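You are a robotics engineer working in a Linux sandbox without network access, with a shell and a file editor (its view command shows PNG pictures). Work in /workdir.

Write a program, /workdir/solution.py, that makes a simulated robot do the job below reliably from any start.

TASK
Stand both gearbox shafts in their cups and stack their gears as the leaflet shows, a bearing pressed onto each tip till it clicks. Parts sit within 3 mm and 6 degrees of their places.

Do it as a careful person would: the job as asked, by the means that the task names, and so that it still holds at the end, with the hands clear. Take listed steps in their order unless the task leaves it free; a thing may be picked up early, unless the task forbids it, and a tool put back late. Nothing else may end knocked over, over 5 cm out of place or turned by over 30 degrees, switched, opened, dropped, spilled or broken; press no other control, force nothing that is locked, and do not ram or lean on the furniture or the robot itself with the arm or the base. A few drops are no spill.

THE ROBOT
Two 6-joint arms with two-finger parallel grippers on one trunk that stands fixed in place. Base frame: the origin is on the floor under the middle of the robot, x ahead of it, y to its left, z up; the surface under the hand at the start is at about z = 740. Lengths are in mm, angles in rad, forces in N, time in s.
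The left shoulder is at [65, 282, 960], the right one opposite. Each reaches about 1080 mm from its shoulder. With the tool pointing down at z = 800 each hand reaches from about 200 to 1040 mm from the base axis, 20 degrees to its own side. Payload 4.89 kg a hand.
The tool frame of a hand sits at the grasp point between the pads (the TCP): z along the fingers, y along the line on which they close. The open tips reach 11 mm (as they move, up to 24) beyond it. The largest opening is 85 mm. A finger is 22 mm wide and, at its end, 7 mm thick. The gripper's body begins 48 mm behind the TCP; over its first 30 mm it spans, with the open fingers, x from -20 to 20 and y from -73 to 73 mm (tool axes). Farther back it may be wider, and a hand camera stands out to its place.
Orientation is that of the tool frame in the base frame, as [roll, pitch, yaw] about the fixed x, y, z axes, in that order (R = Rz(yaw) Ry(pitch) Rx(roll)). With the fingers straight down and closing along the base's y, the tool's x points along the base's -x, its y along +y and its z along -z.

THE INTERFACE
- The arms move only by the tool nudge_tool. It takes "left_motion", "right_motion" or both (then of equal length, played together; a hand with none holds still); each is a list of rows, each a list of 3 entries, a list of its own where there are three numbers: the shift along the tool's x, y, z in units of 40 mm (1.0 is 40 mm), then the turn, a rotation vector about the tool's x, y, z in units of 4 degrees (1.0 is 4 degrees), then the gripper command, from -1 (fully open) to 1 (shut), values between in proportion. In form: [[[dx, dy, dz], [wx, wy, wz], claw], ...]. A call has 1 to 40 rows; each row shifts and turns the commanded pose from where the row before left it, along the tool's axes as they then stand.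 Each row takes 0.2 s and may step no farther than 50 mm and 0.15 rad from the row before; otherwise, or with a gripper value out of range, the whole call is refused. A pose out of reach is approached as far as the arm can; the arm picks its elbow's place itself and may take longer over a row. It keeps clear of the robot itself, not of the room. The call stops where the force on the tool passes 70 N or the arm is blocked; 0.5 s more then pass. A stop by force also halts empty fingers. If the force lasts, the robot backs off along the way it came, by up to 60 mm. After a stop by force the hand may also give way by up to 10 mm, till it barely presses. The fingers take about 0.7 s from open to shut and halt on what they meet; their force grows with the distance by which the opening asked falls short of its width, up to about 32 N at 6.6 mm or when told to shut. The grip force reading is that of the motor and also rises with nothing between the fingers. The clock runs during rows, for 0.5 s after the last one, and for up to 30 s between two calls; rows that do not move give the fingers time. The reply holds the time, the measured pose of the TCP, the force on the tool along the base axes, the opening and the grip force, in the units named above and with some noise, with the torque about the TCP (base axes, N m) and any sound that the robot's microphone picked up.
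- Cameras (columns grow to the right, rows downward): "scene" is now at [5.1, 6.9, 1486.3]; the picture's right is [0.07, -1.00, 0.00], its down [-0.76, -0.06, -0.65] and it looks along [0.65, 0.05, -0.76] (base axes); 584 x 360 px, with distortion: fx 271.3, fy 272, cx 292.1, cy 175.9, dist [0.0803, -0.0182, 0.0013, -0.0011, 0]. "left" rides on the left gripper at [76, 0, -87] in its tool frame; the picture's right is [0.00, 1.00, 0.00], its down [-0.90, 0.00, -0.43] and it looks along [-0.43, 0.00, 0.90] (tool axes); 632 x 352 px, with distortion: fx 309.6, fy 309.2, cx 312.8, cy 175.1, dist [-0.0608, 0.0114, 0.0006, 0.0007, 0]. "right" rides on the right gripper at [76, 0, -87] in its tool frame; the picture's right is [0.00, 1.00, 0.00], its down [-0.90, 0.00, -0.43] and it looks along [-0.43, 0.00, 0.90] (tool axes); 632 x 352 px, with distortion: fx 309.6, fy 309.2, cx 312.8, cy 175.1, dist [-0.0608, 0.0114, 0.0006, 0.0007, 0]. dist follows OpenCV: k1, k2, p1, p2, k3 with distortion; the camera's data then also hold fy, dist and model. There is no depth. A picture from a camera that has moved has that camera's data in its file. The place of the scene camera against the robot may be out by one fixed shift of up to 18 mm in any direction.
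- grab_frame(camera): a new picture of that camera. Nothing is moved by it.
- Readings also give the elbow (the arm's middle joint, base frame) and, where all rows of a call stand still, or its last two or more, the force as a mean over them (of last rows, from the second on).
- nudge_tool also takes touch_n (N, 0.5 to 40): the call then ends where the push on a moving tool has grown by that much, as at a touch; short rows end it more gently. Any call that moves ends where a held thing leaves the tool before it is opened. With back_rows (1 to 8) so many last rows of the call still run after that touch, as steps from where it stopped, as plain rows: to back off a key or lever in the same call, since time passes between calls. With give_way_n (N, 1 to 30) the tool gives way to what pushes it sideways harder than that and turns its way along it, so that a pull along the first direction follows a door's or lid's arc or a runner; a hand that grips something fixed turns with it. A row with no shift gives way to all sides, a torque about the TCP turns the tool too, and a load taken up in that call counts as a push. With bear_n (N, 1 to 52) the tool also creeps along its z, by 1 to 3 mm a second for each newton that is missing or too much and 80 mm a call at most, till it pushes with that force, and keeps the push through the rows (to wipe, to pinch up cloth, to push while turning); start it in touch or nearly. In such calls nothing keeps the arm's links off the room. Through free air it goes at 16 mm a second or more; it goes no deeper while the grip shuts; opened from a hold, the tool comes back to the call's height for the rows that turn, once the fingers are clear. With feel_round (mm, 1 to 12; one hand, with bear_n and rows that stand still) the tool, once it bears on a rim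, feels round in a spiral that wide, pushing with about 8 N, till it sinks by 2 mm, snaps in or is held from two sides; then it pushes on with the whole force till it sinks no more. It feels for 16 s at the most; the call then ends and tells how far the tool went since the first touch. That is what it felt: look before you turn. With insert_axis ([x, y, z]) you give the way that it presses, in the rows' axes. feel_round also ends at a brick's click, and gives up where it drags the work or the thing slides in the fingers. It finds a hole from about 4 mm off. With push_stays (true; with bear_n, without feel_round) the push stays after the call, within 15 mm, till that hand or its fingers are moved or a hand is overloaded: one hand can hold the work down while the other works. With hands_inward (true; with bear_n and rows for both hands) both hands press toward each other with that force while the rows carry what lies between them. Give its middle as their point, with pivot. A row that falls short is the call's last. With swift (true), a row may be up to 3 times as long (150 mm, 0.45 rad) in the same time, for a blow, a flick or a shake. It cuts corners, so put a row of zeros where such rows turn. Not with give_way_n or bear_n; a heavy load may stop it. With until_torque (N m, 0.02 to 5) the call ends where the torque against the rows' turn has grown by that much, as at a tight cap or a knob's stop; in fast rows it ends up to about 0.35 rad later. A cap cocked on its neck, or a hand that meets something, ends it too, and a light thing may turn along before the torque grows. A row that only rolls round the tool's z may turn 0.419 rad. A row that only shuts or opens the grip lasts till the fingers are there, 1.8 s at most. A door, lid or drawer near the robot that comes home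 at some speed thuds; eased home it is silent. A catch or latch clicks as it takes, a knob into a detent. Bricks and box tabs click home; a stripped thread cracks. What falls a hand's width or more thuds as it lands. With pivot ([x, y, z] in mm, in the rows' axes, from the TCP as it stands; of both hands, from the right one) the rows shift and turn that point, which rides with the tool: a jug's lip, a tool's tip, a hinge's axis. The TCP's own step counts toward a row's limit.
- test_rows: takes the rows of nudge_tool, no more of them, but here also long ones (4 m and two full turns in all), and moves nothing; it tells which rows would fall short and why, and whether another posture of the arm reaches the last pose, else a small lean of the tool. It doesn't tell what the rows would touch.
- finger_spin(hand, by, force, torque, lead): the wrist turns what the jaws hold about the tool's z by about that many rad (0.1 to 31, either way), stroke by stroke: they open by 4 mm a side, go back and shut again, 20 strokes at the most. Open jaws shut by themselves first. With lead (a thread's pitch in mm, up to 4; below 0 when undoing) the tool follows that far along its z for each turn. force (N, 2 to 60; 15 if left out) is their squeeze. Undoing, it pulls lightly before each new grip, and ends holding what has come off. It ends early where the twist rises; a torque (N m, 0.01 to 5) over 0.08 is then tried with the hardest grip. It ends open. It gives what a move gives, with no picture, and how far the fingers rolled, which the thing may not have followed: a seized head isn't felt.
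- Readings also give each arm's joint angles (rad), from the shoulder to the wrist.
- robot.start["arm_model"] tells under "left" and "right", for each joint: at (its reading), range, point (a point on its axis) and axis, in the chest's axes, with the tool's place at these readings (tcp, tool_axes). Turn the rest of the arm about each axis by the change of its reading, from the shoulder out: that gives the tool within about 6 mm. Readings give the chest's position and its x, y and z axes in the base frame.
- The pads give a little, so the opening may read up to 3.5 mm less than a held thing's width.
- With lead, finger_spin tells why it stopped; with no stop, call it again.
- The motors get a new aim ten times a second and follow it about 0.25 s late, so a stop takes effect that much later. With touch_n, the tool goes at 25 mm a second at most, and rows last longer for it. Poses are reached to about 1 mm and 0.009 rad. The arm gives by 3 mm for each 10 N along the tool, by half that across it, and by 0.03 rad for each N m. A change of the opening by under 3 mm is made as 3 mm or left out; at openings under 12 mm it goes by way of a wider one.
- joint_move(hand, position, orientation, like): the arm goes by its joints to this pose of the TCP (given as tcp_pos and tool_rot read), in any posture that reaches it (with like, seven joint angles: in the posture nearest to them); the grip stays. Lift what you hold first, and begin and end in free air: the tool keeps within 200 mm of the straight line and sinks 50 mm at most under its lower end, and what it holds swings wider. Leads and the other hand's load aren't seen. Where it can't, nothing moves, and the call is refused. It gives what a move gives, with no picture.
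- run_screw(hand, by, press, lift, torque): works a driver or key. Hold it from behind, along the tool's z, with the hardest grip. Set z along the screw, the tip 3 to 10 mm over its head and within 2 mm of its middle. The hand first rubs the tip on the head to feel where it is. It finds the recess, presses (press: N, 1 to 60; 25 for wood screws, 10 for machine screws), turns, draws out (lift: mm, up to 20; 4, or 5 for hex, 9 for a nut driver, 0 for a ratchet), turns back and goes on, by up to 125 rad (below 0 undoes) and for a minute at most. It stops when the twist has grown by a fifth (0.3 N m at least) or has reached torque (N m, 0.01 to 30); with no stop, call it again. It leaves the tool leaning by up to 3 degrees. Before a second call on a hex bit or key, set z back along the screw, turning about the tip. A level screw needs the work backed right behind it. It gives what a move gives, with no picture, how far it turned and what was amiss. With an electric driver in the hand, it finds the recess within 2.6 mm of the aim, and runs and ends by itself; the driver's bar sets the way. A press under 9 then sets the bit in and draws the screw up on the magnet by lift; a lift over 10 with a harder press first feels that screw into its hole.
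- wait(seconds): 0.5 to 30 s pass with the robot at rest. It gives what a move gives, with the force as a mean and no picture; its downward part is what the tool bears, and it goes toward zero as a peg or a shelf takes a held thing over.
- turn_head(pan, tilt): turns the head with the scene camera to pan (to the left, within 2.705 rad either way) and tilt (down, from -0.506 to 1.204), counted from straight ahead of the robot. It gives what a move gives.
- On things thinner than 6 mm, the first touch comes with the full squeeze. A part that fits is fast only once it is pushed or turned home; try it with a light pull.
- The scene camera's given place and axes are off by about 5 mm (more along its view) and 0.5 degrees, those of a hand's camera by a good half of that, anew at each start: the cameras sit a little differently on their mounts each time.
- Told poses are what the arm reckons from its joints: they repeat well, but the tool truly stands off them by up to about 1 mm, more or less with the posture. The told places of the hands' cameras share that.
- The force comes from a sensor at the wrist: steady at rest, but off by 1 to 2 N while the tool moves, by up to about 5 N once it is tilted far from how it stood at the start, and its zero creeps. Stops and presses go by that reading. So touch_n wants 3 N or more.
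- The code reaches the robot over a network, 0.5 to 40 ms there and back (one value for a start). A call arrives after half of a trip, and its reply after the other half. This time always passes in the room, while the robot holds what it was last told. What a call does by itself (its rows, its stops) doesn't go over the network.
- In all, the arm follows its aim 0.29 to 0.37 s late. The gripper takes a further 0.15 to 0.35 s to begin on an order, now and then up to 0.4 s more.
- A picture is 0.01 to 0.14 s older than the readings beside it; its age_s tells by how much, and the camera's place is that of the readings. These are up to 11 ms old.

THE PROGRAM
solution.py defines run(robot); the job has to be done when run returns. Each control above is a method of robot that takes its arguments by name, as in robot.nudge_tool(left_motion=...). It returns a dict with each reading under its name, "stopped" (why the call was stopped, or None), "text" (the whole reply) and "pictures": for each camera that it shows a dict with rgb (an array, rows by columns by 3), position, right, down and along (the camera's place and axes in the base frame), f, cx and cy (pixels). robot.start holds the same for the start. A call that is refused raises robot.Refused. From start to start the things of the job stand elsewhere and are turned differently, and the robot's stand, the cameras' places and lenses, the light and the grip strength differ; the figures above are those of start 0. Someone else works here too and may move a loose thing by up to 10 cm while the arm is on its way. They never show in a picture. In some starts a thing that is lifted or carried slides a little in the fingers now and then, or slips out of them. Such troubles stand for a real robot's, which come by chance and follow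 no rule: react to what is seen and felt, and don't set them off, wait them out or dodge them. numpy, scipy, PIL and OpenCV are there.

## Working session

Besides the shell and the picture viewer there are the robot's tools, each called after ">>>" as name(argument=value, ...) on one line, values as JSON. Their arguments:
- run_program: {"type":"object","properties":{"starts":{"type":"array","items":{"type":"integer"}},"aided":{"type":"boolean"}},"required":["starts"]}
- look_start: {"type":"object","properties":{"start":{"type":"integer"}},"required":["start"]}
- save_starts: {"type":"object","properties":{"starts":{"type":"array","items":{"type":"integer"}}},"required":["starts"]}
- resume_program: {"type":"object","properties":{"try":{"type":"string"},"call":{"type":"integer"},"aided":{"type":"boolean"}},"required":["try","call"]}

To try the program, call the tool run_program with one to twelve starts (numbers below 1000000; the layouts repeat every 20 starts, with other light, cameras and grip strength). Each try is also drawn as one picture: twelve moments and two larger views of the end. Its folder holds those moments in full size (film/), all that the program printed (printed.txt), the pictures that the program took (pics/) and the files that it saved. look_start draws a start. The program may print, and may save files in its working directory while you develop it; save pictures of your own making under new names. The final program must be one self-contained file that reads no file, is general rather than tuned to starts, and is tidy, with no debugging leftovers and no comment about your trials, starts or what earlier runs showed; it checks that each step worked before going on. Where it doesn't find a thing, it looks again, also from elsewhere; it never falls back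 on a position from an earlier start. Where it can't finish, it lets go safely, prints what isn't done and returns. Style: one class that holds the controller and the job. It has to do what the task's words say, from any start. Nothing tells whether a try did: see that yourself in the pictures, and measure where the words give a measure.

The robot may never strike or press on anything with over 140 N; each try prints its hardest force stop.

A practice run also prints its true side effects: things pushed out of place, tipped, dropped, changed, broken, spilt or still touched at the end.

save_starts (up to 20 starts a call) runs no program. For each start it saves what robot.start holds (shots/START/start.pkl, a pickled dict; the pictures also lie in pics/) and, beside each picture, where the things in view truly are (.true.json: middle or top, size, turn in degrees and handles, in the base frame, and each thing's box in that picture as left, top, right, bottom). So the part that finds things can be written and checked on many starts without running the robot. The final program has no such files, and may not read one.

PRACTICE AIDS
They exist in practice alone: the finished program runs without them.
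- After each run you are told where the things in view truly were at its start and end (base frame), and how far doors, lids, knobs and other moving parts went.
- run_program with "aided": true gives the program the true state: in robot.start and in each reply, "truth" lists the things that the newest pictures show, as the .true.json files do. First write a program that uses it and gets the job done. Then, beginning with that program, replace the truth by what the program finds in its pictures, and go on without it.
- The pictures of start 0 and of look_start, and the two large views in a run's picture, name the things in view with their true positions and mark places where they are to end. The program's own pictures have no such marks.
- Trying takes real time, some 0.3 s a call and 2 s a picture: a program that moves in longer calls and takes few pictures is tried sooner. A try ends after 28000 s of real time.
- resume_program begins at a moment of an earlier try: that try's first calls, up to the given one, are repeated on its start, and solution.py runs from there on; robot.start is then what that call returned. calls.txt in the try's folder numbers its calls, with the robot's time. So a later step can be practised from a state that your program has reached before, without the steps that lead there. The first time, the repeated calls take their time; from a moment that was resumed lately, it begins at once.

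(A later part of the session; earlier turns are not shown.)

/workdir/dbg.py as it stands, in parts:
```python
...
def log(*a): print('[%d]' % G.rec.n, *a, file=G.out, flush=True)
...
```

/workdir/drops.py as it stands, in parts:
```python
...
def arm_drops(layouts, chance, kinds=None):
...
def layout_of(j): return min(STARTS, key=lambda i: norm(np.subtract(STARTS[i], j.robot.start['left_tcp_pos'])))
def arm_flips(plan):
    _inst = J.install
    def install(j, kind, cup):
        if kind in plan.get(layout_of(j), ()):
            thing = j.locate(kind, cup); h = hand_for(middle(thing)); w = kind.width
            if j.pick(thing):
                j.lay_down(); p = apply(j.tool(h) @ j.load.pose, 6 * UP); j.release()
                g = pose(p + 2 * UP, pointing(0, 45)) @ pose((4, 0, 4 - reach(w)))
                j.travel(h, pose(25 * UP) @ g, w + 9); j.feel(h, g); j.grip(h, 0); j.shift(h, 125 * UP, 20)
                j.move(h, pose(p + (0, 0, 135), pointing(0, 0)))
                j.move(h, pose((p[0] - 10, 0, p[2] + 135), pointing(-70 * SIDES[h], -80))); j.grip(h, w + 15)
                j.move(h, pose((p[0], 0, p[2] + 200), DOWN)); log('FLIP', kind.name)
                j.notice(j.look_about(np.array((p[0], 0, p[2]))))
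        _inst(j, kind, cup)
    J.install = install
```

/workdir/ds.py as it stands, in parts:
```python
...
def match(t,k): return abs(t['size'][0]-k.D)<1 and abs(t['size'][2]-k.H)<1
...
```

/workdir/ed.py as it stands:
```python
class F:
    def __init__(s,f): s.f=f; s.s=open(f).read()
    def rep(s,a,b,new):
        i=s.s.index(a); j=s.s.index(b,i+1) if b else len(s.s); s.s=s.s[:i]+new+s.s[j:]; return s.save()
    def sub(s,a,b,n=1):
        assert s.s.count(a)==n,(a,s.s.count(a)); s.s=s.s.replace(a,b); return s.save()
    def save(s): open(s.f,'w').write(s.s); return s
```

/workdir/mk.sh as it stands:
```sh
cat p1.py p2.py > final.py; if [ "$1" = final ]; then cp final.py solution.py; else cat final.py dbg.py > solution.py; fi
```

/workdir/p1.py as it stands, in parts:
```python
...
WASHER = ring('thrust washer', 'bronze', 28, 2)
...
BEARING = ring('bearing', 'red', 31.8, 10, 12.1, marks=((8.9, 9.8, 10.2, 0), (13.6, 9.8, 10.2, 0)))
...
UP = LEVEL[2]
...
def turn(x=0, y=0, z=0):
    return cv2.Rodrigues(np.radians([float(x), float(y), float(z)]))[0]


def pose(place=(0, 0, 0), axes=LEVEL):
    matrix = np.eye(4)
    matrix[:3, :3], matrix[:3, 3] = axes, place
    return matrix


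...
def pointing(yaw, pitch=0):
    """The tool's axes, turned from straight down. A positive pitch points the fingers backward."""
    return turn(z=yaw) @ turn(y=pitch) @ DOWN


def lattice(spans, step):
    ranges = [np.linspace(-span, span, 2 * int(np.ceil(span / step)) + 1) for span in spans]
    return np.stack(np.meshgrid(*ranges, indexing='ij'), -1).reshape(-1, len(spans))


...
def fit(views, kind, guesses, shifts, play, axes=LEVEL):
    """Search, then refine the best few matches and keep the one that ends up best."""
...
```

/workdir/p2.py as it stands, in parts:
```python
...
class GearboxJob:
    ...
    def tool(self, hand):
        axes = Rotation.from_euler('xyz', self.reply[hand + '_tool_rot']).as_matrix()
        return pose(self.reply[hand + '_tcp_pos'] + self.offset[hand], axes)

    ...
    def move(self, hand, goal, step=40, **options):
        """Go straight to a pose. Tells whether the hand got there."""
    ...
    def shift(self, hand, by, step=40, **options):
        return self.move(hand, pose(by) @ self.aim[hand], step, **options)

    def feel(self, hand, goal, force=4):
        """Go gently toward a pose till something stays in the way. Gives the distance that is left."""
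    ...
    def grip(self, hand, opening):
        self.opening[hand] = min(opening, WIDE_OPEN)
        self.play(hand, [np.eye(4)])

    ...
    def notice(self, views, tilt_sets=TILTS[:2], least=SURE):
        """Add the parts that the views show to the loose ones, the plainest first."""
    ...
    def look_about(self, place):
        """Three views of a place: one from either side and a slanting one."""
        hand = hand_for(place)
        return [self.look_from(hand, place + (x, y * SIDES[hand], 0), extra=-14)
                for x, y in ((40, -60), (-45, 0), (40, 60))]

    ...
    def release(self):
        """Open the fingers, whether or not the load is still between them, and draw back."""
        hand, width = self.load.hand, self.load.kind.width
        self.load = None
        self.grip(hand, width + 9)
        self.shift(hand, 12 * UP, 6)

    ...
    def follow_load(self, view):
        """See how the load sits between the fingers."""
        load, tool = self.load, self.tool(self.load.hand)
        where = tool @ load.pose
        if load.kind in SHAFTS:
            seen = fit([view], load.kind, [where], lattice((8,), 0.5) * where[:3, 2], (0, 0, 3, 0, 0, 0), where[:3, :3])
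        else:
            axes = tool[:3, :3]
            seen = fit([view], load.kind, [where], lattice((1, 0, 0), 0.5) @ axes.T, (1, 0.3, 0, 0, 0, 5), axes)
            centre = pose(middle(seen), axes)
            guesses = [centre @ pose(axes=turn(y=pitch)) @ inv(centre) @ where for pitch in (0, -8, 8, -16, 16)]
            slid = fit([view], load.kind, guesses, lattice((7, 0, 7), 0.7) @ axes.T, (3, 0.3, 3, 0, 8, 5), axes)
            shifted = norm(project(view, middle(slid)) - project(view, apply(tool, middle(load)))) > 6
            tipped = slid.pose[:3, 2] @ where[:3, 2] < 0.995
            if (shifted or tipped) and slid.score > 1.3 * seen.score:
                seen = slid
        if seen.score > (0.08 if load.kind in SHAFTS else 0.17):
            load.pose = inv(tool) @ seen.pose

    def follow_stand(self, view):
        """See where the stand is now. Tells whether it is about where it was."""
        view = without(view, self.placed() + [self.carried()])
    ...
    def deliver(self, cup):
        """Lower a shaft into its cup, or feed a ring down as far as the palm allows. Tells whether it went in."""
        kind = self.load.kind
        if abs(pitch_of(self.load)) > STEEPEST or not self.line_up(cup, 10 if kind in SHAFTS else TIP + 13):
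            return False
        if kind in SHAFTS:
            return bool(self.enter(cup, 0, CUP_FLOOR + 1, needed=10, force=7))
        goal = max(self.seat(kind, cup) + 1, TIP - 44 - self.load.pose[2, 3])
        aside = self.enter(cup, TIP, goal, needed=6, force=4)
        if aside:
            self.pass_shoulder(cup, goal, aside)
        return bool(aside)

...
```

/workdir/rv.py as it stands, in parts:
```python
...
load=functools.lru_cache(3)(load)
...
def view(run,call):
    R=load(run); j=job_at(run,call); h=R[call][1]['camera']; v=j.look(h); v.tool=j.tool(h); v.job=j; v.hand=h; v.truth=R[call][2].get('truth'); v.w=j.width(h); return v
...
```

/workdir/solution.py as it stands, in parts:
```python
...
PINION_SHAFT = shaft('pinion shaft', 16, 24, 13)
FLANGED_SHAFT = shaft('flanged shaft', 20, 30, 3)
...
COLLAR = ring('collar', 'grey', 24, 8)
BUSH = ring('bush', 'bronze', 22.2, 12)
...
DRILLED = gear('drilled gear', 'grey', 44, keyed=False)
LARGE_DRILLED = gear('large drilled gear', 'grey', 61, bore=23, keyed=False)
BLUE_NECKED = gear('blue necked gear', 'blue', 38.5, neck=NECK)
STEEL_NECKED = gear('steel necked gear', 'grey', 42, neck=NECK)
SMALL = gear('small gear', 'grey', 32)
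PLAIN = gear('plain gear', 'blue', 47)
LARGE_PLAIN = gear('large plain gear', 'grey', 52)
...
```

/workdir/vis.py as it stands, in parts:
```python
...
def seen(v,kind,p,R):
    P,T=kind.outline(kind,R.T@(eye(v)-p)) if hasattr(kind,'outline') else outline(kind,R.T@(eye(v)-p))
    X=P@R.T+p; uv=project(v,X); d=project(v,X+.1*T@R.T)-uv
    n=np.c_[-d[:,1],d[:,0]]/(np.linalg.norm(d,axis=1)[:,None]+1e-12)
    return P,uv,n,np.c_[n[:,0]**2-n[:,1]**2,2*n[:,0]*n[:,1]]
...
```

```bash
cd /workdir && cat st.py; python st.py runs/024_* runs/020_* 2>/dev/null | cut -c1-250
```

```text
import sys,re,collections,numpy as np
np.set_printoptions(precision=2,suppress=True)
S=collections.defaultdict(list); E=collections.defaultdict(list); X=collections.defaultdict(list); I=collections.defaultdict(list)
for d in sys.argv[1:]:
    for b in re.split(r'(?=\[\d+\] =====)',open(d+'/log.txt').read())[1:]:
        name=re.match(r'\[\d+\] ===== \d+ (.*) t ',b)[1]; last=b[b.rfind('] pick '):]
        hs=re.findall(r'feel left \S+ h (\S+)',last)
        if hs: S[name].append('/'.join(hs))
        m=re.search(r'follow_load.*err\[(.*?)\]',last)
        if m: E[name].append(np.array(m[1].split(),float))
        X[name]+=[float(x) for x in re.findall(r'excess .* -> (\S+)',last)]
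        I[name]+=[float(x) for x in re.findall(r'inspect_\w+ .* -> \(<.*? s(\d\.\d+)',b)]
for n in X: print(n,len(E[n]),'err',np.median(E[n],0),np.std(E[n],0),'insp %.2f-%.2f'%(min(I[n]),max(I[n])),'exc',np.percentile(X[n],(0,50,100)),'|',' '.join(S[n]))
pinion shaft 23 err [0.4 0.  0.9] [0.47 0.43 0.64] insp 0.30-0.55 exc [-0.8 -0.6 -0.3] | -27.8 -2.3/-27.6 -27.2 -27.1 -3.5/-1.1/-2.8/-2.3/-2.1/-0.6/-19.9 -2.7/-1.8/-2.1 -2.8/-2.6/-1.7/-18.6
flanged shaft 22 err [ 0.85 -0.1   0.3 ] [0.66 0.41 0.6 ] insp 0.34-0.70 exc [-0.9 -0.7 -0.4] | -3.6 -27.7 -4.7/-3.6/-4.0/-3.6/-12.1 -27.2 -10.5 -0.8/0.5/-2.3/-1.2/-1.9/0.5/-24.6
thrust washer 76 err [0.2  0.05 0.  ] [0.52 0.47 0.65] insp 0.63-0.89 exc [-0.5 -0.1 56.2] | -53.4 30.2 71.8/71.7/71.8/72.1/71.8 -53.6 -52.8 30.0 72.5/72.4/72.5/72.4/72.5 72.3/72.3/72.1/72.0/72.1 30.4 72.2/72.2/72.4/72.4/71.9 72.6/72.6/72.6/72.7/72.8
drilled gear 21 err [ 0.5 -0.1 -0.3] [0.57 0.45 0.79] insp 0.52-0.96 exc [-0.4 -0.2  0. ] | 
blue necked gear 19 err [ 0.9  0.1 -0.5] [0.5  0.45 0.77] insp 0.41-0.86 exc [-0.5 -0.2  0.1] | -34.7 71.3/67.7 -33.7 70.1/70.4/68.2 69.8/69.3 70.1/67.1 67.0 70.4/67.4 69.4/69.6/70.7/69.4/69.0/68.8 70.1/66.8 69.5/69.6 70.6/67.9 70.2/67.0 67.6 69.2/68
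collar 36 err [ 0.75  0.   -0.2 ] [0.79 0.48 0.99] insp 0.27-0.82 exc [-0.4 -0.2  0.1] | 68.6 71.4/70.6 57.1 69.0 71.5
small gear 19 err [ 0.3 -0.1 -0.3] [0.53 0.43 0.51] insp 0.57-1.12 exc [-0.4  0.   0.1] | 70.5/66.8 69.6/70.4/70.9/69.5/71.3/71.3/71.3 70.6/67.0 68.7 70.5/67.5 66.6 70.3/67.1 68.9 70.4/67.0 70.4/67.0 71.2/67.9 71.1/68.5 70.4/68.3 67.9 70.8/70.3/67.9
bush 18 err [ 0.8  -0.1  -0.35] [0.64 0.39 0.65] insp 0.57-0.89 exc [-1.1 -0.9 -0.2] | 18.4 71.9/71.8/71.8 71.1/70.9/71.0 71.3/70.7/71.1
large drilled gear 18 err [ 0.65 -0.05 -0.2 ] [0.67 0.58 0.52] insp 0.71-1.17 exc [-0.5 -0.1  8.1] | 24.1 20.6 24.0 20.8
steel necked gear 17 err [ 0.8  0.1 -0.4] [0.73 0.49 0.53] insp 0.50-0.97 exc [-0.4 -0.2  0.1] | -32.0 70.9/67.9 67.7 70.1/70.3/67.4 70.6 68.1 70.3 67.0 69.4/69.4/66.5 68.3 21.2 21.7 70.2/70.6 70.4/70.9/69.4 68.7 69.8/70.4/70.0 69.9/70.3/70.0/69.3/70
plain gear 17 err [ 0.3  0.2 -0.3] [0.66 0.47 0.88] insp 0.52-0.84 exc [-0.3  -0.15 26.2 ] | 70.5/67.1 70.5/67.3 68.0 69.1/67.6 69.9 70.3 69.6/66.4 70.9 70.4/70.3/68.4 71.7/69.1/68.7 71.5/71.1/69.3/71.5/71.2/71.2/71.6 68.2 66.6 70.7/67.4
large plain gear 17 err [0.3 0.3 0. ] [0.63 0.44 0.49] insp 0.55-0.81 exc [-0.4 -0.2  0.1] | 70.5/68.4 68.4 70.6/67.6 69.3/67.2 70.4/67.7 70.3/67.5 67.5 67.5 72.1/71.4/71.4/71.6/69.1/71.4/72.0 70.7/66.9 70.6/70.5/68.0 69.9 70.8/70.6/70.5/70.5/67.6
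bearing 0 err nan nan insp 0.67-0.90 exc [-0.4 -0.1  0.1] | 75.9 83.9 84.5/84.2/85.9/75.4 84.2 83.7/89.5/81.2 84.7/85.6
```

```bash
cd /workdir && cat > e.py <<'E'
from ed import F
f=F('p2.py')
f.sub('''            load.pose = inv(tool) @ seen.pose
''','''            load.pose = inv(tool) @ seen.pose
        elif self.opening[load.hand]:
            self.grip(load.hand, 0)     # a light pinch reads almost the same with nothing in it
''')
f.sub('''needed=6, force=4)''','''needed=6, force=7 if kind is BEARING else 4)''')
f=F('drops.py')
f.sub('''j.release()
''','''j.release(); j.loose.pop()
''')
f.sub('''                j.move(h, pose(p + (0, 0, 135), pointing(0, 0)))
''','''                if side:
                    yaw = np.random.default_rng(len(j.built) + layout_of(j)).uniform(-90, 90)
                    j.move(h, pose(p + (0, 0, 70), pointing(yaw, -45))); j.feel(h, pose(p, pointing(yaw, -45))); j.grip(h, w + 12); j.shift(h, 60 * UP, 10); log('SIDE', kind.name)
                    j.notice(j.look_about(p)); return _inst(j, kind, cup)
                j.move(h, pose(p + (0, 0, 135), pointing(0, 0)))
''')
f.sub('def arm_flips(plan):','def arm_flips(plan, side=False):')
E
python e.py; sh mk.sh; cat > t26.py <<'E'
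from rv import *
# in-hand scores of washers
for r in ('024_start14','024_start17','024_start9','020_start5','020_start7'):
    for l in open(f'runs/{r}/log.txt'):
        m=re.match(r'\[(\d+)\] follow_load v -> None <thrust washer \[(.*?)\] lean\[(.*?)\]',l)
        if m:
            v=view(r,int(m[1])); w=pose(np.array(m[2].split(),float),turn(*map(float,m[3].split())))@pose(-UP); ax=v.tool[:3,:3]
            s=fit([v],WASHER,[w],lattice((1,0,0),.5)@ax.T,(1,.3,0,0,0,5),ax); print(r,m[1],v.w,'%.2f'%s.score,end=' | ')
E
python t26.py
```

```text
024_start14 174 27.9 0.44 | 024_start14 247 27.9 0.46 | 024_start14 376 27.6 0.01 | 024_start14 408 27.6 0.45 | 024_start14 543 27.9 0.44 | 024_start14 755 27.9 0.33 | 024_start17 248 28.1 0.47 | 024_start17 340 28.1 0.40 | 024_start17 485 28.1 0.43 | 024_start17 625 28.1 0.47 | 024_start17 775 28.1 0.31 | 024_start9 202 27.5 0.41 | 020_start5 299 27.9 0.38 | 020_start5 365 27.9 0.40 | 020_start5 465 27.9 0.39 | 020_start5 574 27.9 0.43 | 020_start5 732 27.9 0.37 | 020_start7 293 27.9 0.44 | 020_start7 338 27.9 0.43 | 020_start7 545 27.5 0.46 | 020_start7 614 27.9 0.42 | 020_start7 805 27.5 0.37 | 
```

```bash
cd /workdir && sh mk.sh && cat drops.py >> solution.py && cat >> solution.py <<'E'
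arm_drops((9, 18, 12, 13), 0.25, {PINION_SHAFT: .9, FLANGED_SHAFT: .9, WASHER: .7, BUSH: .6, BEARING: .6, COLLAR: .6})
arm_flips({0: (BLUE_NECKED, BEARING), 1: (STEEL_NECKED,), 10: (BLUE_NECKED, STEEL_NECKED)})
arm_flips({2: (COLLAR, SMALL), 3: (DRILLED, BEARING), 4: (BUSH, PLAIN), 6: (SMALL, LARGE_DRILLED), 8: (BLUE_NECKED, LARGE_PLAIN)}, True)
E
python -c "import solution"
```

```text
(no output)
```

>>> run_program(starts=[0,1,10,2,3,4,6,8,9,18,12,13], aided=true)

```text
start 0: the program ran to its end; ended at 1249 s after 781 calls; force stops 0; side effects: none; picture: runs/025_start0/film.png
truly, at the start (base frame, mm): pinion shaft middle [764.0, 112.0, 762.0], turned 160.0 degrees; flanged shaft middle [766.0, -52.0, 763.0], turned 147.0 degrees; thrust washer middle [545.0, 170.0, 764.0], turned -90.0 degrees; drilled gear middle [586.0, 180.0, 755.0], turned -34.0 degrees; thrust washer middle [545.0, 230.0, 764.0], turned -90.0 degrees; necked gear middle [620.0, 270.0, 759.0], turned -90.0 degrees; shaft collar middle [477.0, 453.0, 744.0], turned 173.0 degrees; small gear middle [620.0, 345.0, 755.0], turned -90.0 degrees; thrust washer middle [545.0, 290.0, 764.0], turned -90.0 degrees; gear bush middle [496.0, -240.0, 751.0], turned -105.0 degrees; large drilled gear middle [620.0, -140.0, 755.0], turned -90.0 degrees; thrust washer middle [545.0, -110.0, 764.0], turned -90.0 degrees; necked gear middle [620.0, -225.0, 759.0], turned -90.0 degrees; shaft collar middle [584.0, -374.0, 744.0], turned -95.0 degrees; plain gear middle [681.0, -299.0, 755.0], turned 124.0 degrees; large plain gear middle [763.0, -226.0, 755.0], turned -104.0 degrees
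truly, at the end (base frame, mm): pinion shaft middle [635.0, 85.0, 822.0], turned 180.0 degrees; flanged shaft middle [635.0, -25.0, 822.0], turned 0.0 degrees; drilled gear middle [635.0, 85.0, 814.0], turned -36.0 degrees; necked gear middle [635.0, 85.0, 832.0], turned -120.0 degrees; shaft collar middle [635.0, 85.0, 846.0], turned 172.0 degrees; small gear middle [636.0, 85.0, 856.0], turned -58.0 degrees; thrust washer middle [636.0, 85.0, 863.0], turned -90.0 degrees; large drilled gear middle [635.0, -25.0, 802.0], turned -89.0 degrees; thrust washer middle [635.0, -25.0, 863.0], turned -92.0 degrees; necked gear middle [635.0, -25.0, 820.0], turned -59.0 degrees; plain gear middle [635.0, -25.0, 844.0], turned 124.0 degrees; large plain gear middle [635.0, -25.0, 856.0], turned -122.0 degrees; shaft bearing middle [635.0, -25.0, 870.0], turned 6.0 degrees; shaft bearing middle [635.0, 85.0, 870.0], turned -114.0 degrees; yellow cloth middle [604.0, -628.0, 760.0], its own corners [[671.0, -530.0, 741.0], [599.0, -591.0, 741.0], [466.0, -629.0, 741.0], [706.0, -703.0, 741.0]], 32% lying open
Both shafts are built and both bearings have clicked.
cpu 101 rss 211

start 1: the program ran to its end; ended at 935 s after 541 calls; force stops 0; side effects: none; picture: runs/025_start1/film.png
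truly, at the start (base frame, mm): pinion shaft middle [864.0, 62.0, 762.0], turned 160.0 degrees; flanged shaft middle [866.0, -102.0, 763.0], turned 147.0 degrees; thrust washer middle [645.0, 120.0, 764.0], turned -90.0 degrees; drilled gear middle [689.0, 132.0, 755.0], turned -170.0 degrees; thrust washer middle [645.0, 180.0, 764.0], turned -90.0 degrees; necked gear middle [720.0, 220.0, 759.0], turned -90.0 degrees; shaft collar middle [494.0, 140.0, 744.0], turned -69.0 degrees; small gear middle [720.0, 295.0, 755.0], turned -90.0 degrees; thrust washer middle [645.0, 240.0, 764.0], turned -90.0 degrees; gear bush middle [517.0, -344.0, 746.0], turned -40.0 degrees; large drilled gear middle [883.0, -325.0, 755.0], turned -18.0 degrees; thrust washer middle [645.0, -160.0, 764.0], turned -90.0 degrees; necked gear middle [730.0, -167.0, 759.0], turned 158.0 degrees; shaft collar middle [629.0, -88.0, 753.0], turned -71.0 degrees; plain gear middle [747.0, -367.0, 755.0], turned 101.0 degrees; large plain gear middle [805.0, -250.0, 755.0], turned -90.0 degrees
truly, at the end (base frame, mm): pinion shaft middle [735.0, 35.0, 822.0], turned 175.0 degrees; flanged shaft middle [735.0, -75.0, 822.0], turned -3.0 degrees; drilled gear middle [735.0, 35.0, 814.0], turned -173.0 degrees; necked gear middle [735.0, 35.0, 832.0], turned -67.0 degrees; shaft collar middle [735.0, 35.0, 846.0], turned -68.0 degrees; small gear middle [735.0, 35.0, 856.0], turned -67.0 degrees; thrust washer middle [735.0, 35.0, 863.0], turned -91.0 degrees; large drilled gear middle [735.0, -75.0, 802.0], turned -19.0 degrees; thrust washer middle [645.0, -160.0, 764.0], turned -90.0 degrees; necked gear middle [515.0, 40.0, 750.0], turned 98.0 degrees; shaft collar middle [629.0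, -88.0, 753.0], turned -71.0 degrees; plain gear middle [747.0, -367.0, 755.0], turned 101.0 degrees; large plain gear middle [805.0, -250.0, 755.0], turned -90.0 degrees; thrust washer middle [735.0, -75.0, 809.0], turned -90.0 degrees; shaft bearing middle [780.0, 182.0, 754.0], turned 6.0 degrees; shaft bearing middle [812.0, -158.0, 754.0], turned 132.0 degrees
Stopped: the gear stand was not seen under the part.
Not done: steel necked gear, collar, plain gear, large plain gear, thrust washer, bearing, bearing.
cpu 57 rss 213

start 10: the program ran to its end; ended at 893 s after 542 calls; force stops 0; side effects: none; picture: runs/025_start10/film.png
truly, at the start (base frame, mm): pinion shaft middle [814.0, 112.0, 762.0], turned 160.0 degrees; flanged shaft middle [816.0, -52.0, 763.0], turned 147.0 degrees; thrust washer middle [595.0, 170.0, 764.0], turned -90.0 degrees; drilled gear middle [680.0, 169.0, 755.0], turned -96.0 degrees; thrust washer middle [595.0, 230.0, 764.0], turned -90.0 degrees; necked gear middle [670.0, 270.0, 759.0], turned -90.0 degrees; shaft collar middle [584.0, 320.0, 753.0], turned 28.0 degrees; small gear middle [685.0, 326.0, 755.0], turned 88.0 degrees; thrust washer middle [595.0, 290.0, 764.0], turned -90.0 degrees; gear bush middle [591.0, -242.0, 755.0], turned 95.0 degrees; large drilled gear middle [689.0, -122.0, 755.0], turned -73.0 degrees; thrust washer middle [595.0, -110.0, 764.0], turned -90.0 degrees; necked gear middle [670.0, -225.0, 759.0], turned -90.0 degrees; shaft collar middle [550.0, -16.0, 750.0], turned 172.0 degrees; plain gear middle [781.0, -292.0, 755.0], turned 35.0 degrees; large plain gear middle [800.0, -219.0, 755.0], turned -3.0 degrees
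truly, at the end (base frame, mm): pinion shaft middle [685.0, 85.0, 822.0], turned -149.0 degrees; flanged shaft middle [685.0, -25.0, 822.0], turned -1.0 degrees; thrust washer middle [684.0, 87.0, 865.0], turned -68.0 degrees; drilled gear middle [685.0, 85.0, 814.0], turned -112.0 degrees; necked gear middle [685.0, 85.0, 832.0], turned -87.0 degrees; shaft collar middle [685.0, 86.0, 846.0], turned 102.0 degrees; small gear middle [685.0, 85.0, 856.0], turned 147.0 degrees; gear bush middle [591.0, -242.0, 755.0], turned 95.0 degrees; large drilled gear middle [689.0, -122.0, 755.0], turned -73.0 degrees; thrust washer middle [595.0, -110.0, 764.0], turned -90.0 degrees; necked gear middle [670.0, -225.0, 759.0], turned -90.0 degrees; shaft collar middle [549.0, -16.0, 750.0], turned 172.0 degrees; plain gear middle [781.0, -292.0, 755.0], turned 35.0 degrees; large plain gear middle [800.0, -219.0, 755.0], turned -3.0 degrees; thrust washer middle [595.0, -170.0, 764.0], turned -90.0 degrees; shaft bearing middle [793.0, 335.0, 754.0], turned 151.0 degrees
Stopped: the thrust washer does not go down to its place.
Not done: thrust washer, bush, large drilled gear, thrust washer, steel necked gear, collar, plain gear, large plain gear, thrust washer, bearing, bearing.
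cpu 53 rss 207

start 2: the program ran to its end; ended at 814 s after 478 calls; force stops 0; side effects: none; picture: runs/025_start2/film.png
truly, at the start (base frame, mm): pinion shaft middle [764.0, 62.0, 762.0], turned 160.0 degrees; flanged shaft middle [766.0, -102.0, 763.0], turned 147.0 degrees; thrust washer middle [545.0, 120.0, 764.0], turned -90.0 degrees; drilled gear middle [639.0, 131.0, 755.0], turned -167.0 degrees; thrust washer middle [545.0, 180.0, 764.0], turned -90.0 degrees; necked gear middle [637.0, 230.0, 759.0], turned -52.0 degrees; shaft collar middle [509.0, 331.0, 753.0], turned 42.0 degrees; small gear middle [634.0, 291.0, 755.0], turned 59.0 degrees; thrust washer middle [545.0, 240.0, 764.0], turned -90.0 degrees; gear bush middle [430.0, 7.0, 746.0], turned -48.0 degrees; large drilled gear middle [657.0, -193.0, 755.0], turned -151.0 degrees; thrust washer middle [545.0, -160.0, 764.0], turned -90.0 degrees; necked gear middle [696.0, -278.0, 759.0], turned 177.0 degrees; shaft collar middle [429.0, -222.0, 744.0], turned 91.0 degrees; plain gear middle [771.0, -270.0, 755.0], turned 178.0 degrees; large plain gear middle [707.0, -351.0, 755.0], turned 8.0 degrees
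truly, at the end (base frame, mm): pinion shaft middle [635.0, 35.0, 822.0], turned 176.0 degrees; flanged shaft middle [635.0, -75.0, 822.0], turned 0.0 degrees; thrust washer middle [545.0, 120.0, 764.0], turned -90.0 degrees; drilled gear middle [635.0, 35.0, 814.0], turned -174.0 degrees; necked gear middle [635.0, 35.0, 832.0], turned -60.0 degrees; shaft collar middle [437.0, 118.0, 752.0], turned 59.0 degrees; small gear middle [422.0, 137.0, 756.0], turned 156.0 degrees; gear bush middle [430.0, 7.0, 746.0], turned -48.0 degrees; large drilled gear middle [657.0, -193.0, 755.0], turned -151.0 degrees; thrust washer middle [545.0, -160.0, 764.0], turned -90.0 degrees; necked gear middle [696.0, -278.0, 759.0], turned 177.0 degrees; plain gear middle [771.0, -270.0, 755.0], turned 178.0 degrees; large plain gear middle [707.0, -351.0, 755.0], turned 8.0 degrees; thrust washer middle [545.0, -220.0, 764.0], turned -90.0 degrees; shaft bearing middle [717.0, 227.0, 754.0], turned 158.0 degrees; shaft bearing middle [615.0, -365.0, 754.0], turned -174.0 degrees
Stopped: no small gear was found.
Not done: small gear, thrust washer, bush, large drilled gear, thrust washer, steel necked gear, collar, plain gear, large plain gear, thrust washer, bearing, bearing.
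cpu 276 rss 239

start 3: the program ran to its end; ended at 542 s after 299 calls; force stops 0; side effects: none; picture: runs/025_start3/film.png
truly, at the start (base frame, mm): pinion shaft middle [864.0, 162.0, 762.0], turned 160.0 degrees; flanged shaft middle [866.0, -2.0, 763.0], turned 147.0 degrees; thrust washer middle [645.0, 220.0, 764.0], turned -90.0 degrees; drilled gear middle [720.0, 240.0, 755.0], turned -90.0 degrees; thrust washer middle [645.0, 280.0, 764.0], turned -90.0 degrees; necked gear middle [720.0, 320.0, 759.0], turned -90.0 degrees; shaft collar middle [674.0, 440.0, 753.0], turned -101.0 degrees; small gear middle [720.0, 395.0, 755.0], turned -90.0 degrees; thrust washer middle [645.0, 340.0, 764.0], turned -90.0 degrees; gear bush middle [614.0, -125.0, 755.0], turned -129.0 degrees; large drilled gear middle [720.0, -90.0, 755.0], turned -90.0 degrees; thrust washer middle [645.0, -60.0, 764.0], turned -90.0 degrees; necked gear middle [750.0, -166.0, 759.0], turned -117.0 degrees; shaft collar middle [499.0, -170.0, 744.0], turned -19.0 degrees; plain gear middle [720.0, -250.0, 755.0], turned -90.0 degrees; large plain gear middle [836.0, -152.0, 755.0], turned 70.0 degrees
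truly, at the end (base frame, mm): pinion shaft middle [735.0, 135.0, 822.0], turned -179.0 degrees; flanged shaft middle [735.0, 25.0, 822.0], turned 0.0 degrees; thrust washer middle [645.0, 220.0, 764.0], turned -90.0 degrees; drilled gear middle [534.0, 138.0, 762.0], turned -83.0 degrees; thrust washer middle [645.0, 280.0, 764.0], turned -90.0 degrees; necked gear middle [720.0, 320.0, 759.0], turned -90.0 degrees; shaft collar middle [674.0, 440.0, 753.0], turned -100.0 degrees; small gear middle [720.0, 395.0, 755.0], turned -90.0 degrees; gear bush middle [614.0, -125.0, 755.0], turned -128.0 degrees; large drilled gear middle [720.0, -90.0, 755.0], turned -90.0 degrees; thrust washer middle [645.0, -60.0, 764.0], turned -90.0 degrees; necked gear middle [750.0, -166.0, 759.0], turned -117.0 degrees; shaft collar middle [499.0, -170.0, 744.0], turned -19.0 degrees; plain gear middle [720.0, -250.0, 755.0], turned -90.0 degrees; large plain gear middle [836.0, -152.0, 755.0], turned 70.0 degrees; thrust washer middle [645.0, -120.0, 764.0], turned -90.0 degrees
Stopped: no drilled gear was found.
Not done: drilled gear, thrust washer, blue necked gear, collar, small gear, thrust washer, bush, large drilled gear, thrust washer, steel necked gear, collar, plain gear, large plain gear, thrust washer, bearing, bearing.
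cpu 255 rss 236

start 4: the program ran to its end; ended at 1214 s after 752 calls; force stops 0; side effects: none; picture: runs/025_start4/film.png
truly, at the start (base frame, mm): pinion shaft middle [764.0, 62.0, 762.0], turned 160.0 degrees; flanged shaft middle [766.0, -102.0, 763.0], turned 147.0 degrees; thrust washer middle [545.0, 120.0, 764.0], turned -90.0 degrees; drilled gear middle [597.0, 133.0, 755.0], turned 162.0 degrees; thrust washer middle [545.0, 180.0, 764.0], turned -90.0 degrees; necked gear middle [620.0, 220.0, 759.0], turned -90.0 degrees; shaft collar middle [451.0, 133.0, 744.0], turned -58.0 degrees; small gear middle [620.0, 295.0, 755.0], turned -90.0 degrees; thrust washer middle [545.0, 240.0, 764.0], turned -90.0 degrees; gear bush middle [519.0, -163.0, 755.0], turned 162.0 degrees; large drilled gear middle [620.0, -190.0, 755.0], turned -90.0 degrees; thrust washer middle [545.0, -160.0, 764.0], turned -90.0 degrees; necked gear middle [701.0, -172.0, 759.0], turned -98.0 degrees; shaft collar middle [535.0, 16.0, 753.0], turned 45.0 degrees; plain gear middle [624.0, -369.0, 755.0], turned 176.0 degrees; large plain gear middle [783.0, -212.0, 755.0], turned 62.0 degrees
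truly, at the end (base frame, mm): pinion shaft middle [635.0, 35.0, 822.0], turned 178.0 degrees; flanged shaft middle [635.0, -75.0, 822.0], turned -1.0 degrees; drilled gear middle [635.0, 34.0, 814.0], turned 160.0 degrees; necked gear middle [635.0, 35.0, 832.0], turned -121.0 degrees; small gear middle [635.0, 35.0, 856.0], turned -59.0 degrees; thrust washer middle [635.0, 32.0, 865.0], turned -91.0 degrees; large drilled gear middle [635.0, -75.0, 802.0], turned -91.0 degrees; thrust washer middle [545.0, -160.0, 764.0], turned -90.0 degrees; necked gear middle [635.0, -75.0, 820.0], turned -65.0 degrees; plain gear middle [431.0, -89.0, 764.0], turned 72.0 degrees; large plain gear middle [783.0, -212.0, 755.0], turned 62.0 degrees; shaft bearing middle [749.0, 163.0, 754.0], turned -21.0 degrees; shaft bearing middle [698.0, -316.0, 754.0], turned 83.0 degrees; yellow cloth middle [604.0, -678.0, 760.0], its own corners [[671.0, -580.0, 741.0], [599.0, -641.0, 741.0], [466.0, -679.0, 741.0], [706.0, -753.0, 741.0]], 32% lying open
Stopped: no plain gear was found.
Not done: plain gear, large plain gear, thrust washer, bearing, bearing.
cpu 140 rss 236

start 6: the program ran to its end; ended at 1373 s after 815 calls; force stops 0; side effects: none; picture: runs/025_start6/film.png
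truly, at the start (base frame, mm): pinion shaft middle [714.0, -38.0, 762.0], turned 160.0 degrees; flanged shaft middle [716.0, -202.0, 763.0], turned 147.0 degrees; thrust washer middle [495.0, 20.0, 764.0], turned -90.0 degrees; drilled gear middle [449.0, 0.0, 753.0], turned 152.0 degrees; thrust washer middle [495.0, 80.0, 764.0], turned -90.0 degrees; necked gear middle [577.0, 44.0, 759.0], turned -149.0 degrees; shaft collar middle [413.0, 77.0, 744.0], turned 16.0 degrees; small gear middle [592.0, 194.0, 755.0], turned 146.0 degrees; thrust washer middle [495.0, 140.0, 764.0], turned -90.0 degrees; gear bush middle [378.0, -280.0, 746.0], turned -89.0 degrees; large drilled gear middle [578.0, -337.0, 755.0], turned 164.0 degrees; thrust washer middle [495.0, -260.0, 764.0], turned -90.0 degrees; necked gear middle [720.0, -466.0, 759.0], turned 124.0 degrees; shaft collar middle [381.0, -188.0, 744.0], turned 112.0 degrees; plain gear middle [730.0, -351.0, 755.0], turned -121.0 degrees; large plain gear middle [655.0, -350.0, 755.0], turned -90.0 degrees
truly, at the end (base frame, mm): pinion shaft middle [585.0, -65.0, 822.0], turned 179.0 degrees; flanged shaft middle [585.0, -175.0, 822.0], turned -7.0 degrees; drilled gear middle [586.0, -65.0, 814.0], turned 155.0 degrees; necked gear middle [585.0, -65.0, 832.0], turned -124.0 degrees; shaft collar middle [585.0, -65.0, 846.0], turned 17.0 degrees; small gear middle [585.0, -65.0, 856.0], turned 56.0 degrees; thrust washer middle [585.0, -65.0, 863.0], turned -90.0 degrees; large drilled gear middle [585.0, -175.0, 802.0], turned 156.0 degrees; thrust washer middle [585.0, -175.0, 863.0], turned -90.0 degrees; necked gear middle [585.0, -175.0, 820.0], turned 49.0 degrees; plain gear middle [585.0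, -175.0, 844.0], turned -132.0 degrees; large plain gear middle [585.0, -175.0, 856.0], turned -69.0 degrees; shaft bearing middle [585.0, -65.0, 870.0], turned -168.0 degrees; shaft bearing middle [585.0, -175.0, 870.0], turned -114.0 degrees; yellow cloth middle [554.0, -777.0, 760.0], its own corners [[622.0, -680.0, 741.0], [550.0, -741.0, 741.0], [416.0, -779.0, 741.0], [656.0, -853.0, 741.0]], 32% lying open
Both shafts are built and both bearings have clicked.
cpu 165 rss 212

start 8: the program ran to its end; ended at 632 s after 347 calls; force stops 0; side effects: none; picture: runs/025_start8/film.png
truly, at the start (base frame, mm): pinion shaft middle [764.0, 112.0, 762.0], turned 159.0 degrees; flanged shaft middle [766.0, -52.0, 763.0], turned 147.0 degrees; thrust washer middle [545.0, 170.0, 764.0], turned -90.0 degrees; drilled gear middle [578.0, 169.0, 755.0], turned -167.0 degrees; thrust washer middle [545.0, 230.0, 764.0], turned -90.0 degrees; necked gear middle [620.0, 270.0, 759.0], turned -90.0 degrees; shaft collar middle [587.0, 457.0, 744.0], turned 151.0 degrees; small gear middle [620.0, 345.0, 755.0], turned -90.0 degrees; thrust washer middle [545.0, 290.0, 764.0], turned -90.0 degrees; gear bush middle [493.0, -352.0, 746.0], turned 76.0 degrees; large drilled gear middle [782.0, -200.0, 755.0], turned 178.0 degrees; thrust washer middle [545.0, -110.0, 764.0], turned -90.0 degrees; necked gear middle [620.0, -182.0, 759.0], turned -111.0 degrees; shaft collar middle [539.0, 43.0, 753.0], turned -7.0 degrees; plain gear middle [620.0, -300.0, 755.0], turned -90.0 degrees; large plain gear middle [784.0, -284.0, 755.0], turned 171.0 degrees
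truly, at the end (base frame, mm): pinion shaft middle [635.0, 85.0, 822.0], turned 176.0 degrees; flanged shaft middle [635.0, -25.0, 822.0], turned 0.0 degrees; drilled gear middle [635.0, 85.0, 814.0], turned -138.0 degrees; thrust washer middle [635.0, 85.0, 821.0], turned -90.0 degrees; necked gear middle [422.0, 102.0, 759.0], turned -25.0 degrees; shaft collar middle [587.0, 457.0, 744.0], turned 151.0 degrees; small gear middle [620.0, 345.0, 755.0], turned -90.0 degrees; thrust washer middle [545.0, 290.0, 764.0], turned -90.0 degrees; gear bush middle [493.0, -352.0, 746.0], turned 76.0 degrees; large drilled gear middle [782.0, -200.0, 755.0], turned 178.0 degrees; thrust washer middle [545.0, -110.0, 764.0], turned -90.0 degrees; necked gear middle [620.0, -182.0, 759.0], turned -111.0 degrees; shaft collar middle [539.0, 43.0, 753.0], turned -7.0 degrees; plain gear middle [620.0, -300.0, 755.0], turned -90.0 degrees; large plain gear middle [784.0, -284.0, 755.0], turned 171.0 degrees; thrust washer middle [545.0, -170.0, 764.0], turned -90.0 degrees
Stopped: no blue necked gear was found.
Not done: blue necked gear, collar, small gear, thrust washer, bush, large drilled gear, thrust washer, steel necked gear, collar, plain gear, large plain gear, thrust washer, bearing, bearing.
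cpu 162 rss 236

start 9: the program ran to its end; ended at 2173 s after 1269 calls; force stops 0; side effects: gear was dropped, not set down; gear main was dropped, not set down; gear was dropped, not set down; gear counter was dropped, not set down; picture: runs/025_start9/film.png
truly, at the start (base frame, mm): pinion shaft middle [814.0, 162.0, 762.0], turned 160.0 degrees; flanged shaft middle [816.0, -2.0, 763.0], turned 147.0 degrees; thrust washer middle [595.0, 220.0, 764.0], turned -90.0 degrees; drilled gear middle [588.0, 181.0, 755.0], turned -79.0 degrees; thrust washer middle [595.0, 280.0, 764.0], turned -90.0 degrees; necked gear middle [704.0, 311.0, 759.0], turned -123.0 degrees; shaft collar middle [474.0, 284.0, 744.0], turned 49.0 degrees; small gear middle [671.0, 422.0, 755.0], turned -86.0 degrees; thrust washer middle [595.0, 340.0, 764.0], turned -90.0 degrees; gear bush middle [515.0, -51.0, 746.0], turned 150.0 degrees; large drilled gear middle [670.0, -90.0, 755.0], turned -90.0 degrees; thrust washer middle [595.0, -60.0, 764.0], turned -90.0 degrees; necked gear middle [671.0, -232.0, 759.0], turned 119.0 degrees; shaft collar middle [463.0, 64.0, 744.0], turned -123.0 degrees; plain gear middle [825.0, -109.0, 755.0], turned -112.0 degrees; large plain gear middle [753.0, -77.0, 755.0], turned 95.0 degrees
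truly, at the end (base frame, mm): pinion shaft middle [685.0, 135.0, 822.0], turned 10.0 degrees; flanged shaft middle [685.0, 25.0, 822.0], turned -149.0 degrees; drilled gear middle [685.0, 135.0, 814.0], turned -106.0 degrees; necked gear middle [685.0, 135.0, 832.0], turned -108.0 degrees; shaft collar middle [685.0, 135.0, 846.0], turned 50.0 degrees; small gear middle [685.0, 135.0, 856.0], turned -111.0 degrees; thrust washer middle [685.0, 135.0, 863.0], turned -8.0 degrees; large drilled gear middle [686.0, 25.0, 802.0], turned -91.0 degrees; necked gear middle [685.0, 25.0, 820.0], turned 148.0 degrees; shaft collar middle [685.0, 25.0, 834.0], turned -123.0 degrees; plain gear middle [685.0, 25.0, 844.0], turned -148.0 degrees; large plain gear middle [685.0, 25.0, 856.0], turned 34.0 degrees; thrust washer middle [647.0, -37.0, 750.0], turned -91.0 degrees; shaft bearing middle [808.0, 343.0, 754.0], turned -115.0 degrees; shaft bearing middle [788.0, -214.0, 754.0], turned -5.0 degrees; yellow cloth middle [654.0, -578.0, 760.0], its own corners [[721.0, -480.0, 741.0], [649.0, -541.0, 741.0], [516.0, -579.0, 741.0], [756.0, -653.0, 741.0]], 32% lying open
Stopped: the thrust washer could not be put in place.
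Not done: thrust washer, bearing, bearing.
cpu 249 rss 216

start 18: the program ran to its end; ended at 845 s after 461 calls; force stops 0; side effects: none; picture: runs/025_start18/film.png
truly, at the start (base frame, mm): pinion shaft middle [814.0, -38.0, 762.0], turned 160.0 degrees; flanged shaft middle [816.0, -201.0, 763.0], turned 147.0 degrees; thrust washer middle [595.0, 20.0, 764.0], turned -90.0 degrees; drilled gear middle [670.0, 40.0, 755.0], turned -90.0 degrees; thrust washer middle [595.0, 80.0, 764.0], turned -90.0 degrees; necked gear middle [702.0, 117.0, 759.0], turned 33.0 degrees; shaft collar middle [598.0, 116.0, 753.0], turned -163.0 degrees; small gear middle [690.0, 175.0, 755.0], turned 105.0 degrees; thrust washer middle [595.0, 140.0, 764.0], turned -90.0 degrees; gear bush middle [461.0, -395.0, 746.0], turned -141.0 degrees; large drilled gear middle [670.0, -290.0, 755.0], turned -90.0 degrees; thrust washer middle [595.0, -260.0, 764.0], turned -90.0 degrees; necked gear middle [757.0, -446.0, 759.0], turned -161.0 degrees; shaft collar middle [519.0, -237.0, 744.0], turned -167.0 degrees; plain gear middle [670.0, -450.0, 755.0], turned -90.0 degrees; large plain gear middle [678.0, -377.0, 755.0], turned 170.0 degrees
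truly, at the end (base frame, mm): pinion shaft middle [799.0, -130.0, 760.0], turned 88.0 degrees; flanged shaft middle [811.0, -202.0, 764.0], turned -2.0 degrees; thrust washer middle [595.0, 20.0, 764.0], turned -90.0 degrees; drilled gear middle [670.0, 40.0, 755.0], turned -90.0 degrees; thrust washer middle [595.0, 80.0, 764.0], turned -90.0 degrees; necked gear middle [702.0, 117.0, 759.0], turned 33.0 degrees; shaft collar middle [598.0, 116.0, 753.0], turned -163.0 degrees; small gear middle [690.0, 175.0, 755.0], turned 105.0 degrees; thrust washer middle [595.0, 140.0, 764.0], turned -90.0 degrees; gear bush middle [461.0, -395.0, 746.0], turned -141.0 degrees; large drilled gear middle [670.0, -290.0, 755.0], turned -90.0 degrees; thrust washer middle [595.0, -260.0, 764.0], turned -90.0 degrees; necked gear middle [757.0, -446.0, 759.0], turned -161.0 degrees; shaft collar middle [519.0, -237.0, 744.0], turned -167.0 degrees; plain gear middle [670.0, -450.0, 755.0], turned -90.0 degrees; large plain gear middle [678.0, -377.0, 755.0], turned 170.0 degrees
Stopped: the pinion shaft could not be put in place.
Not done: pinion shaft, flanged shaft, thrust washer, drilled gear, thrust washer, blue necked gear, collar, small gear, thrust washer, bush, large drilled gear, thrust washer, steel necked gear, collar, plain gear, large plain gear, thrust washer, bearing, bearing.
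cpu 76 rss 213

start 12: the program ran to its end; ended at 1492 s after 980 calls; force stops 0; side effects: none; picture: runs/025_start12/film.png
truly, at the start (base frame, mm): pinion shaft middle [714.0, -38.0, 762.0], turned 160.0 degrees; flanged shaft middle [716.0, -202.0, 763.0], turned 147.0 degrees; thrust washer middle [495.0, 20.0, 764.0], turned -90.0 degrees; drilled gear middle [467.0, -13.0, 755.0], turned 86.0 degrees; thrust washer middle [495.0, 80.0, 764.0], turned -90.0 degrees; necked gear middle [581.0, 57.0, 759.0], turned 79.0 degrees; shaft collar middle [384.0, 171.0, 744.0], turned -4.0 degrees; small gear middle [570.0, 195.0, 755.0], turned -90.0 degrees; thrust washer middle [495.0, 140.0, 764.0], turned -90.0 degrees; gear bush middle [558.0, -339.0, 755.0], turned 34.0 degrees; large drilled gear middle [638.0, -275.0, 755.0], turned -91.0 degrees; thrust washer middle [495.0, -260.0, 764.0], turned -90.0 degrees; necked gear middle [625.0, -386.0, 759.0], turned 169.0 degrees; shaft collar middle [448.0, -417.0, 750.0], turned -51.0 degrees; plain gear middle [570.0, -450.0, 755.0], turned -90.0 degrees; large plain gear middle [721.0, -426.0, 755.0], turned 61.0 degrees
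truly, at the end (base frame, mm): pinion shaft middle [585.0, -65.0, 822.0], turned -149.0 degrees; flanged shaft middle [585.0, -175.0, 822.0], turned 90.0 degrees; drilled gear middle [585.0, -65.0, 814.0], turned 85.0 degrees; necked gear middle [585.0, -65.0, 832.0], turned 89.0 degrees; shaft collar middle [585.0, -65.0, 846.0], turned 5.0 degrees; small gear middle [585.0, -65.0, 856.0], turned -90.0 degrees; thrust washer middle [585.0, -65.0, 863.0], turned -90.0 degrees; large drilled gear middle [585.0, -175.0, 802.0], turned -91.0 degrees; necked gear middle [585.0, -175.0, 820.0], turned -153.0 degrees; plain gear middle [585.0, -175.0, 844.0], turned -92.0 degrees; large plain gear middle [585.0, -175.0, 856.0], turned 93.0 degrees; thrust washer middle [585.0, -176.0, 863.0], turned 85.0 degrees; shaft bearing middle [585.0, -65.0, 870.0], turned -143.0 degrees; shaft bearing middle [585.0, -175.0, 870.0], turned 68.0 degrees; yellow cloth middle [554.0, -778.0, 760.0], its own corners [[621.0, -680.0, 741.0], [549.0, -741.0, 741.0], [416.0, -779.0, 741.0], [656.0, -853.0, 741.0]], 32% lying open
Both shafts are built and both bearings have clicked.
cpu 98 rss 214

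start 13: the program ran to its end; ended at 1416 s after 874 calls; force stops 0; side effects: none; picture: runs/025_start13/film.png
truly, at the start (base frame, mm): pinion shaft middle [714.0, 162.0, 762.0], turned 160.0 degrees; flanged shaft middle [716.0, -2.0, 763.0], turned 147.0 degrees; thrust washer middle [495.0, 220.0, 764.0], turned -90.0 degrees; drilled gear middle [476.0, 178.0, 755.0], turned 20.0 degrees; thrust washer middle [495.0, 280.0, 764.0], turned -90.0 degrees; necked gear middle [570.0, 320.0, 759.0], turned -90.0 degrees; shaft collar middle [376.0, 342.0, 744.0], turned 166.0 degrees; small gear middle [574.0, 378.0, 755.0], turned -109.0 degrees; thrust washer middle [495.0, 340.0, 764.0], turned -90.0 degrees; gear bush middle [475.0, -84.0, 755.0], turned 98.0 degrees; large drilled gear middle [572.0, -102.0, 755.0], turned -102.0 degrees; thrust washer middle [495.0, -60.0, 764.0], turned -90.0 degrees; necked gear middle [570.0, -175.0, 759.0], turned -90.0 degrees; shaft collar middle [416.0, -136.0, 744.0], turned -67.0 degrees; plain gear middle [728.0, -158.0, 755.0], turned -22.0 degrees; large plain gear middle [655.0, -150.0, 755.0], turned -90.0 degrees
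truly, at the end (base frame, mm): pinion shaft middle [585.0, 135.0, 822.0], turned 179.0 degrees; flanged shaft middle [585.0, 25.0, 822.0], turned 1.0 degrees; drilled gear middle [585.0, 135.0, 814.0], turned 5.0 degrees; necked gear middle [585.0, 135.0, 832.0], turned -65.0 degrees; shaft collar middle [585.0, 135.0, 846.0], turned 167.0 degrees; small gear middle [585.0, 135.0, 856.0], turned -125.0 degrees; thrust washer middle [585.0, 135.0, 863.0], turned -82.0 degrees; large drilled gear middle [585.0, 25.0, 802.0], turned -158.0 degrees; thrust washer middle [584.0, 25.0, 863.0], turned -115.0 degrees; necked gear middle [584.0, 25.0, 820.0], turned -118.0 degrees; plain gear middle [585.0, 25.0, 844.0], turned -3.0 degrees; large plain gear middle [585.0, 25.0, 856.0], turned -58.0 degrees; shaft bearing middle [585.0, 135.0, 870.0], turned -101.0 degrees; shaft bearing middle [585.0, 25.0, 870.0], turned 111.0 degrees; yellow cloth middle [554.0, -578.0, 760.0], its own corners [[621.0, -480.0, 741.0], [549.0, -541.0, 741.0], [416.0, -579.0, 741.0], [656.0, -653.0, 741.0]], 32% lying open
Both shafts are built and both bearings have clicked.
cpu 78 rss 216
```

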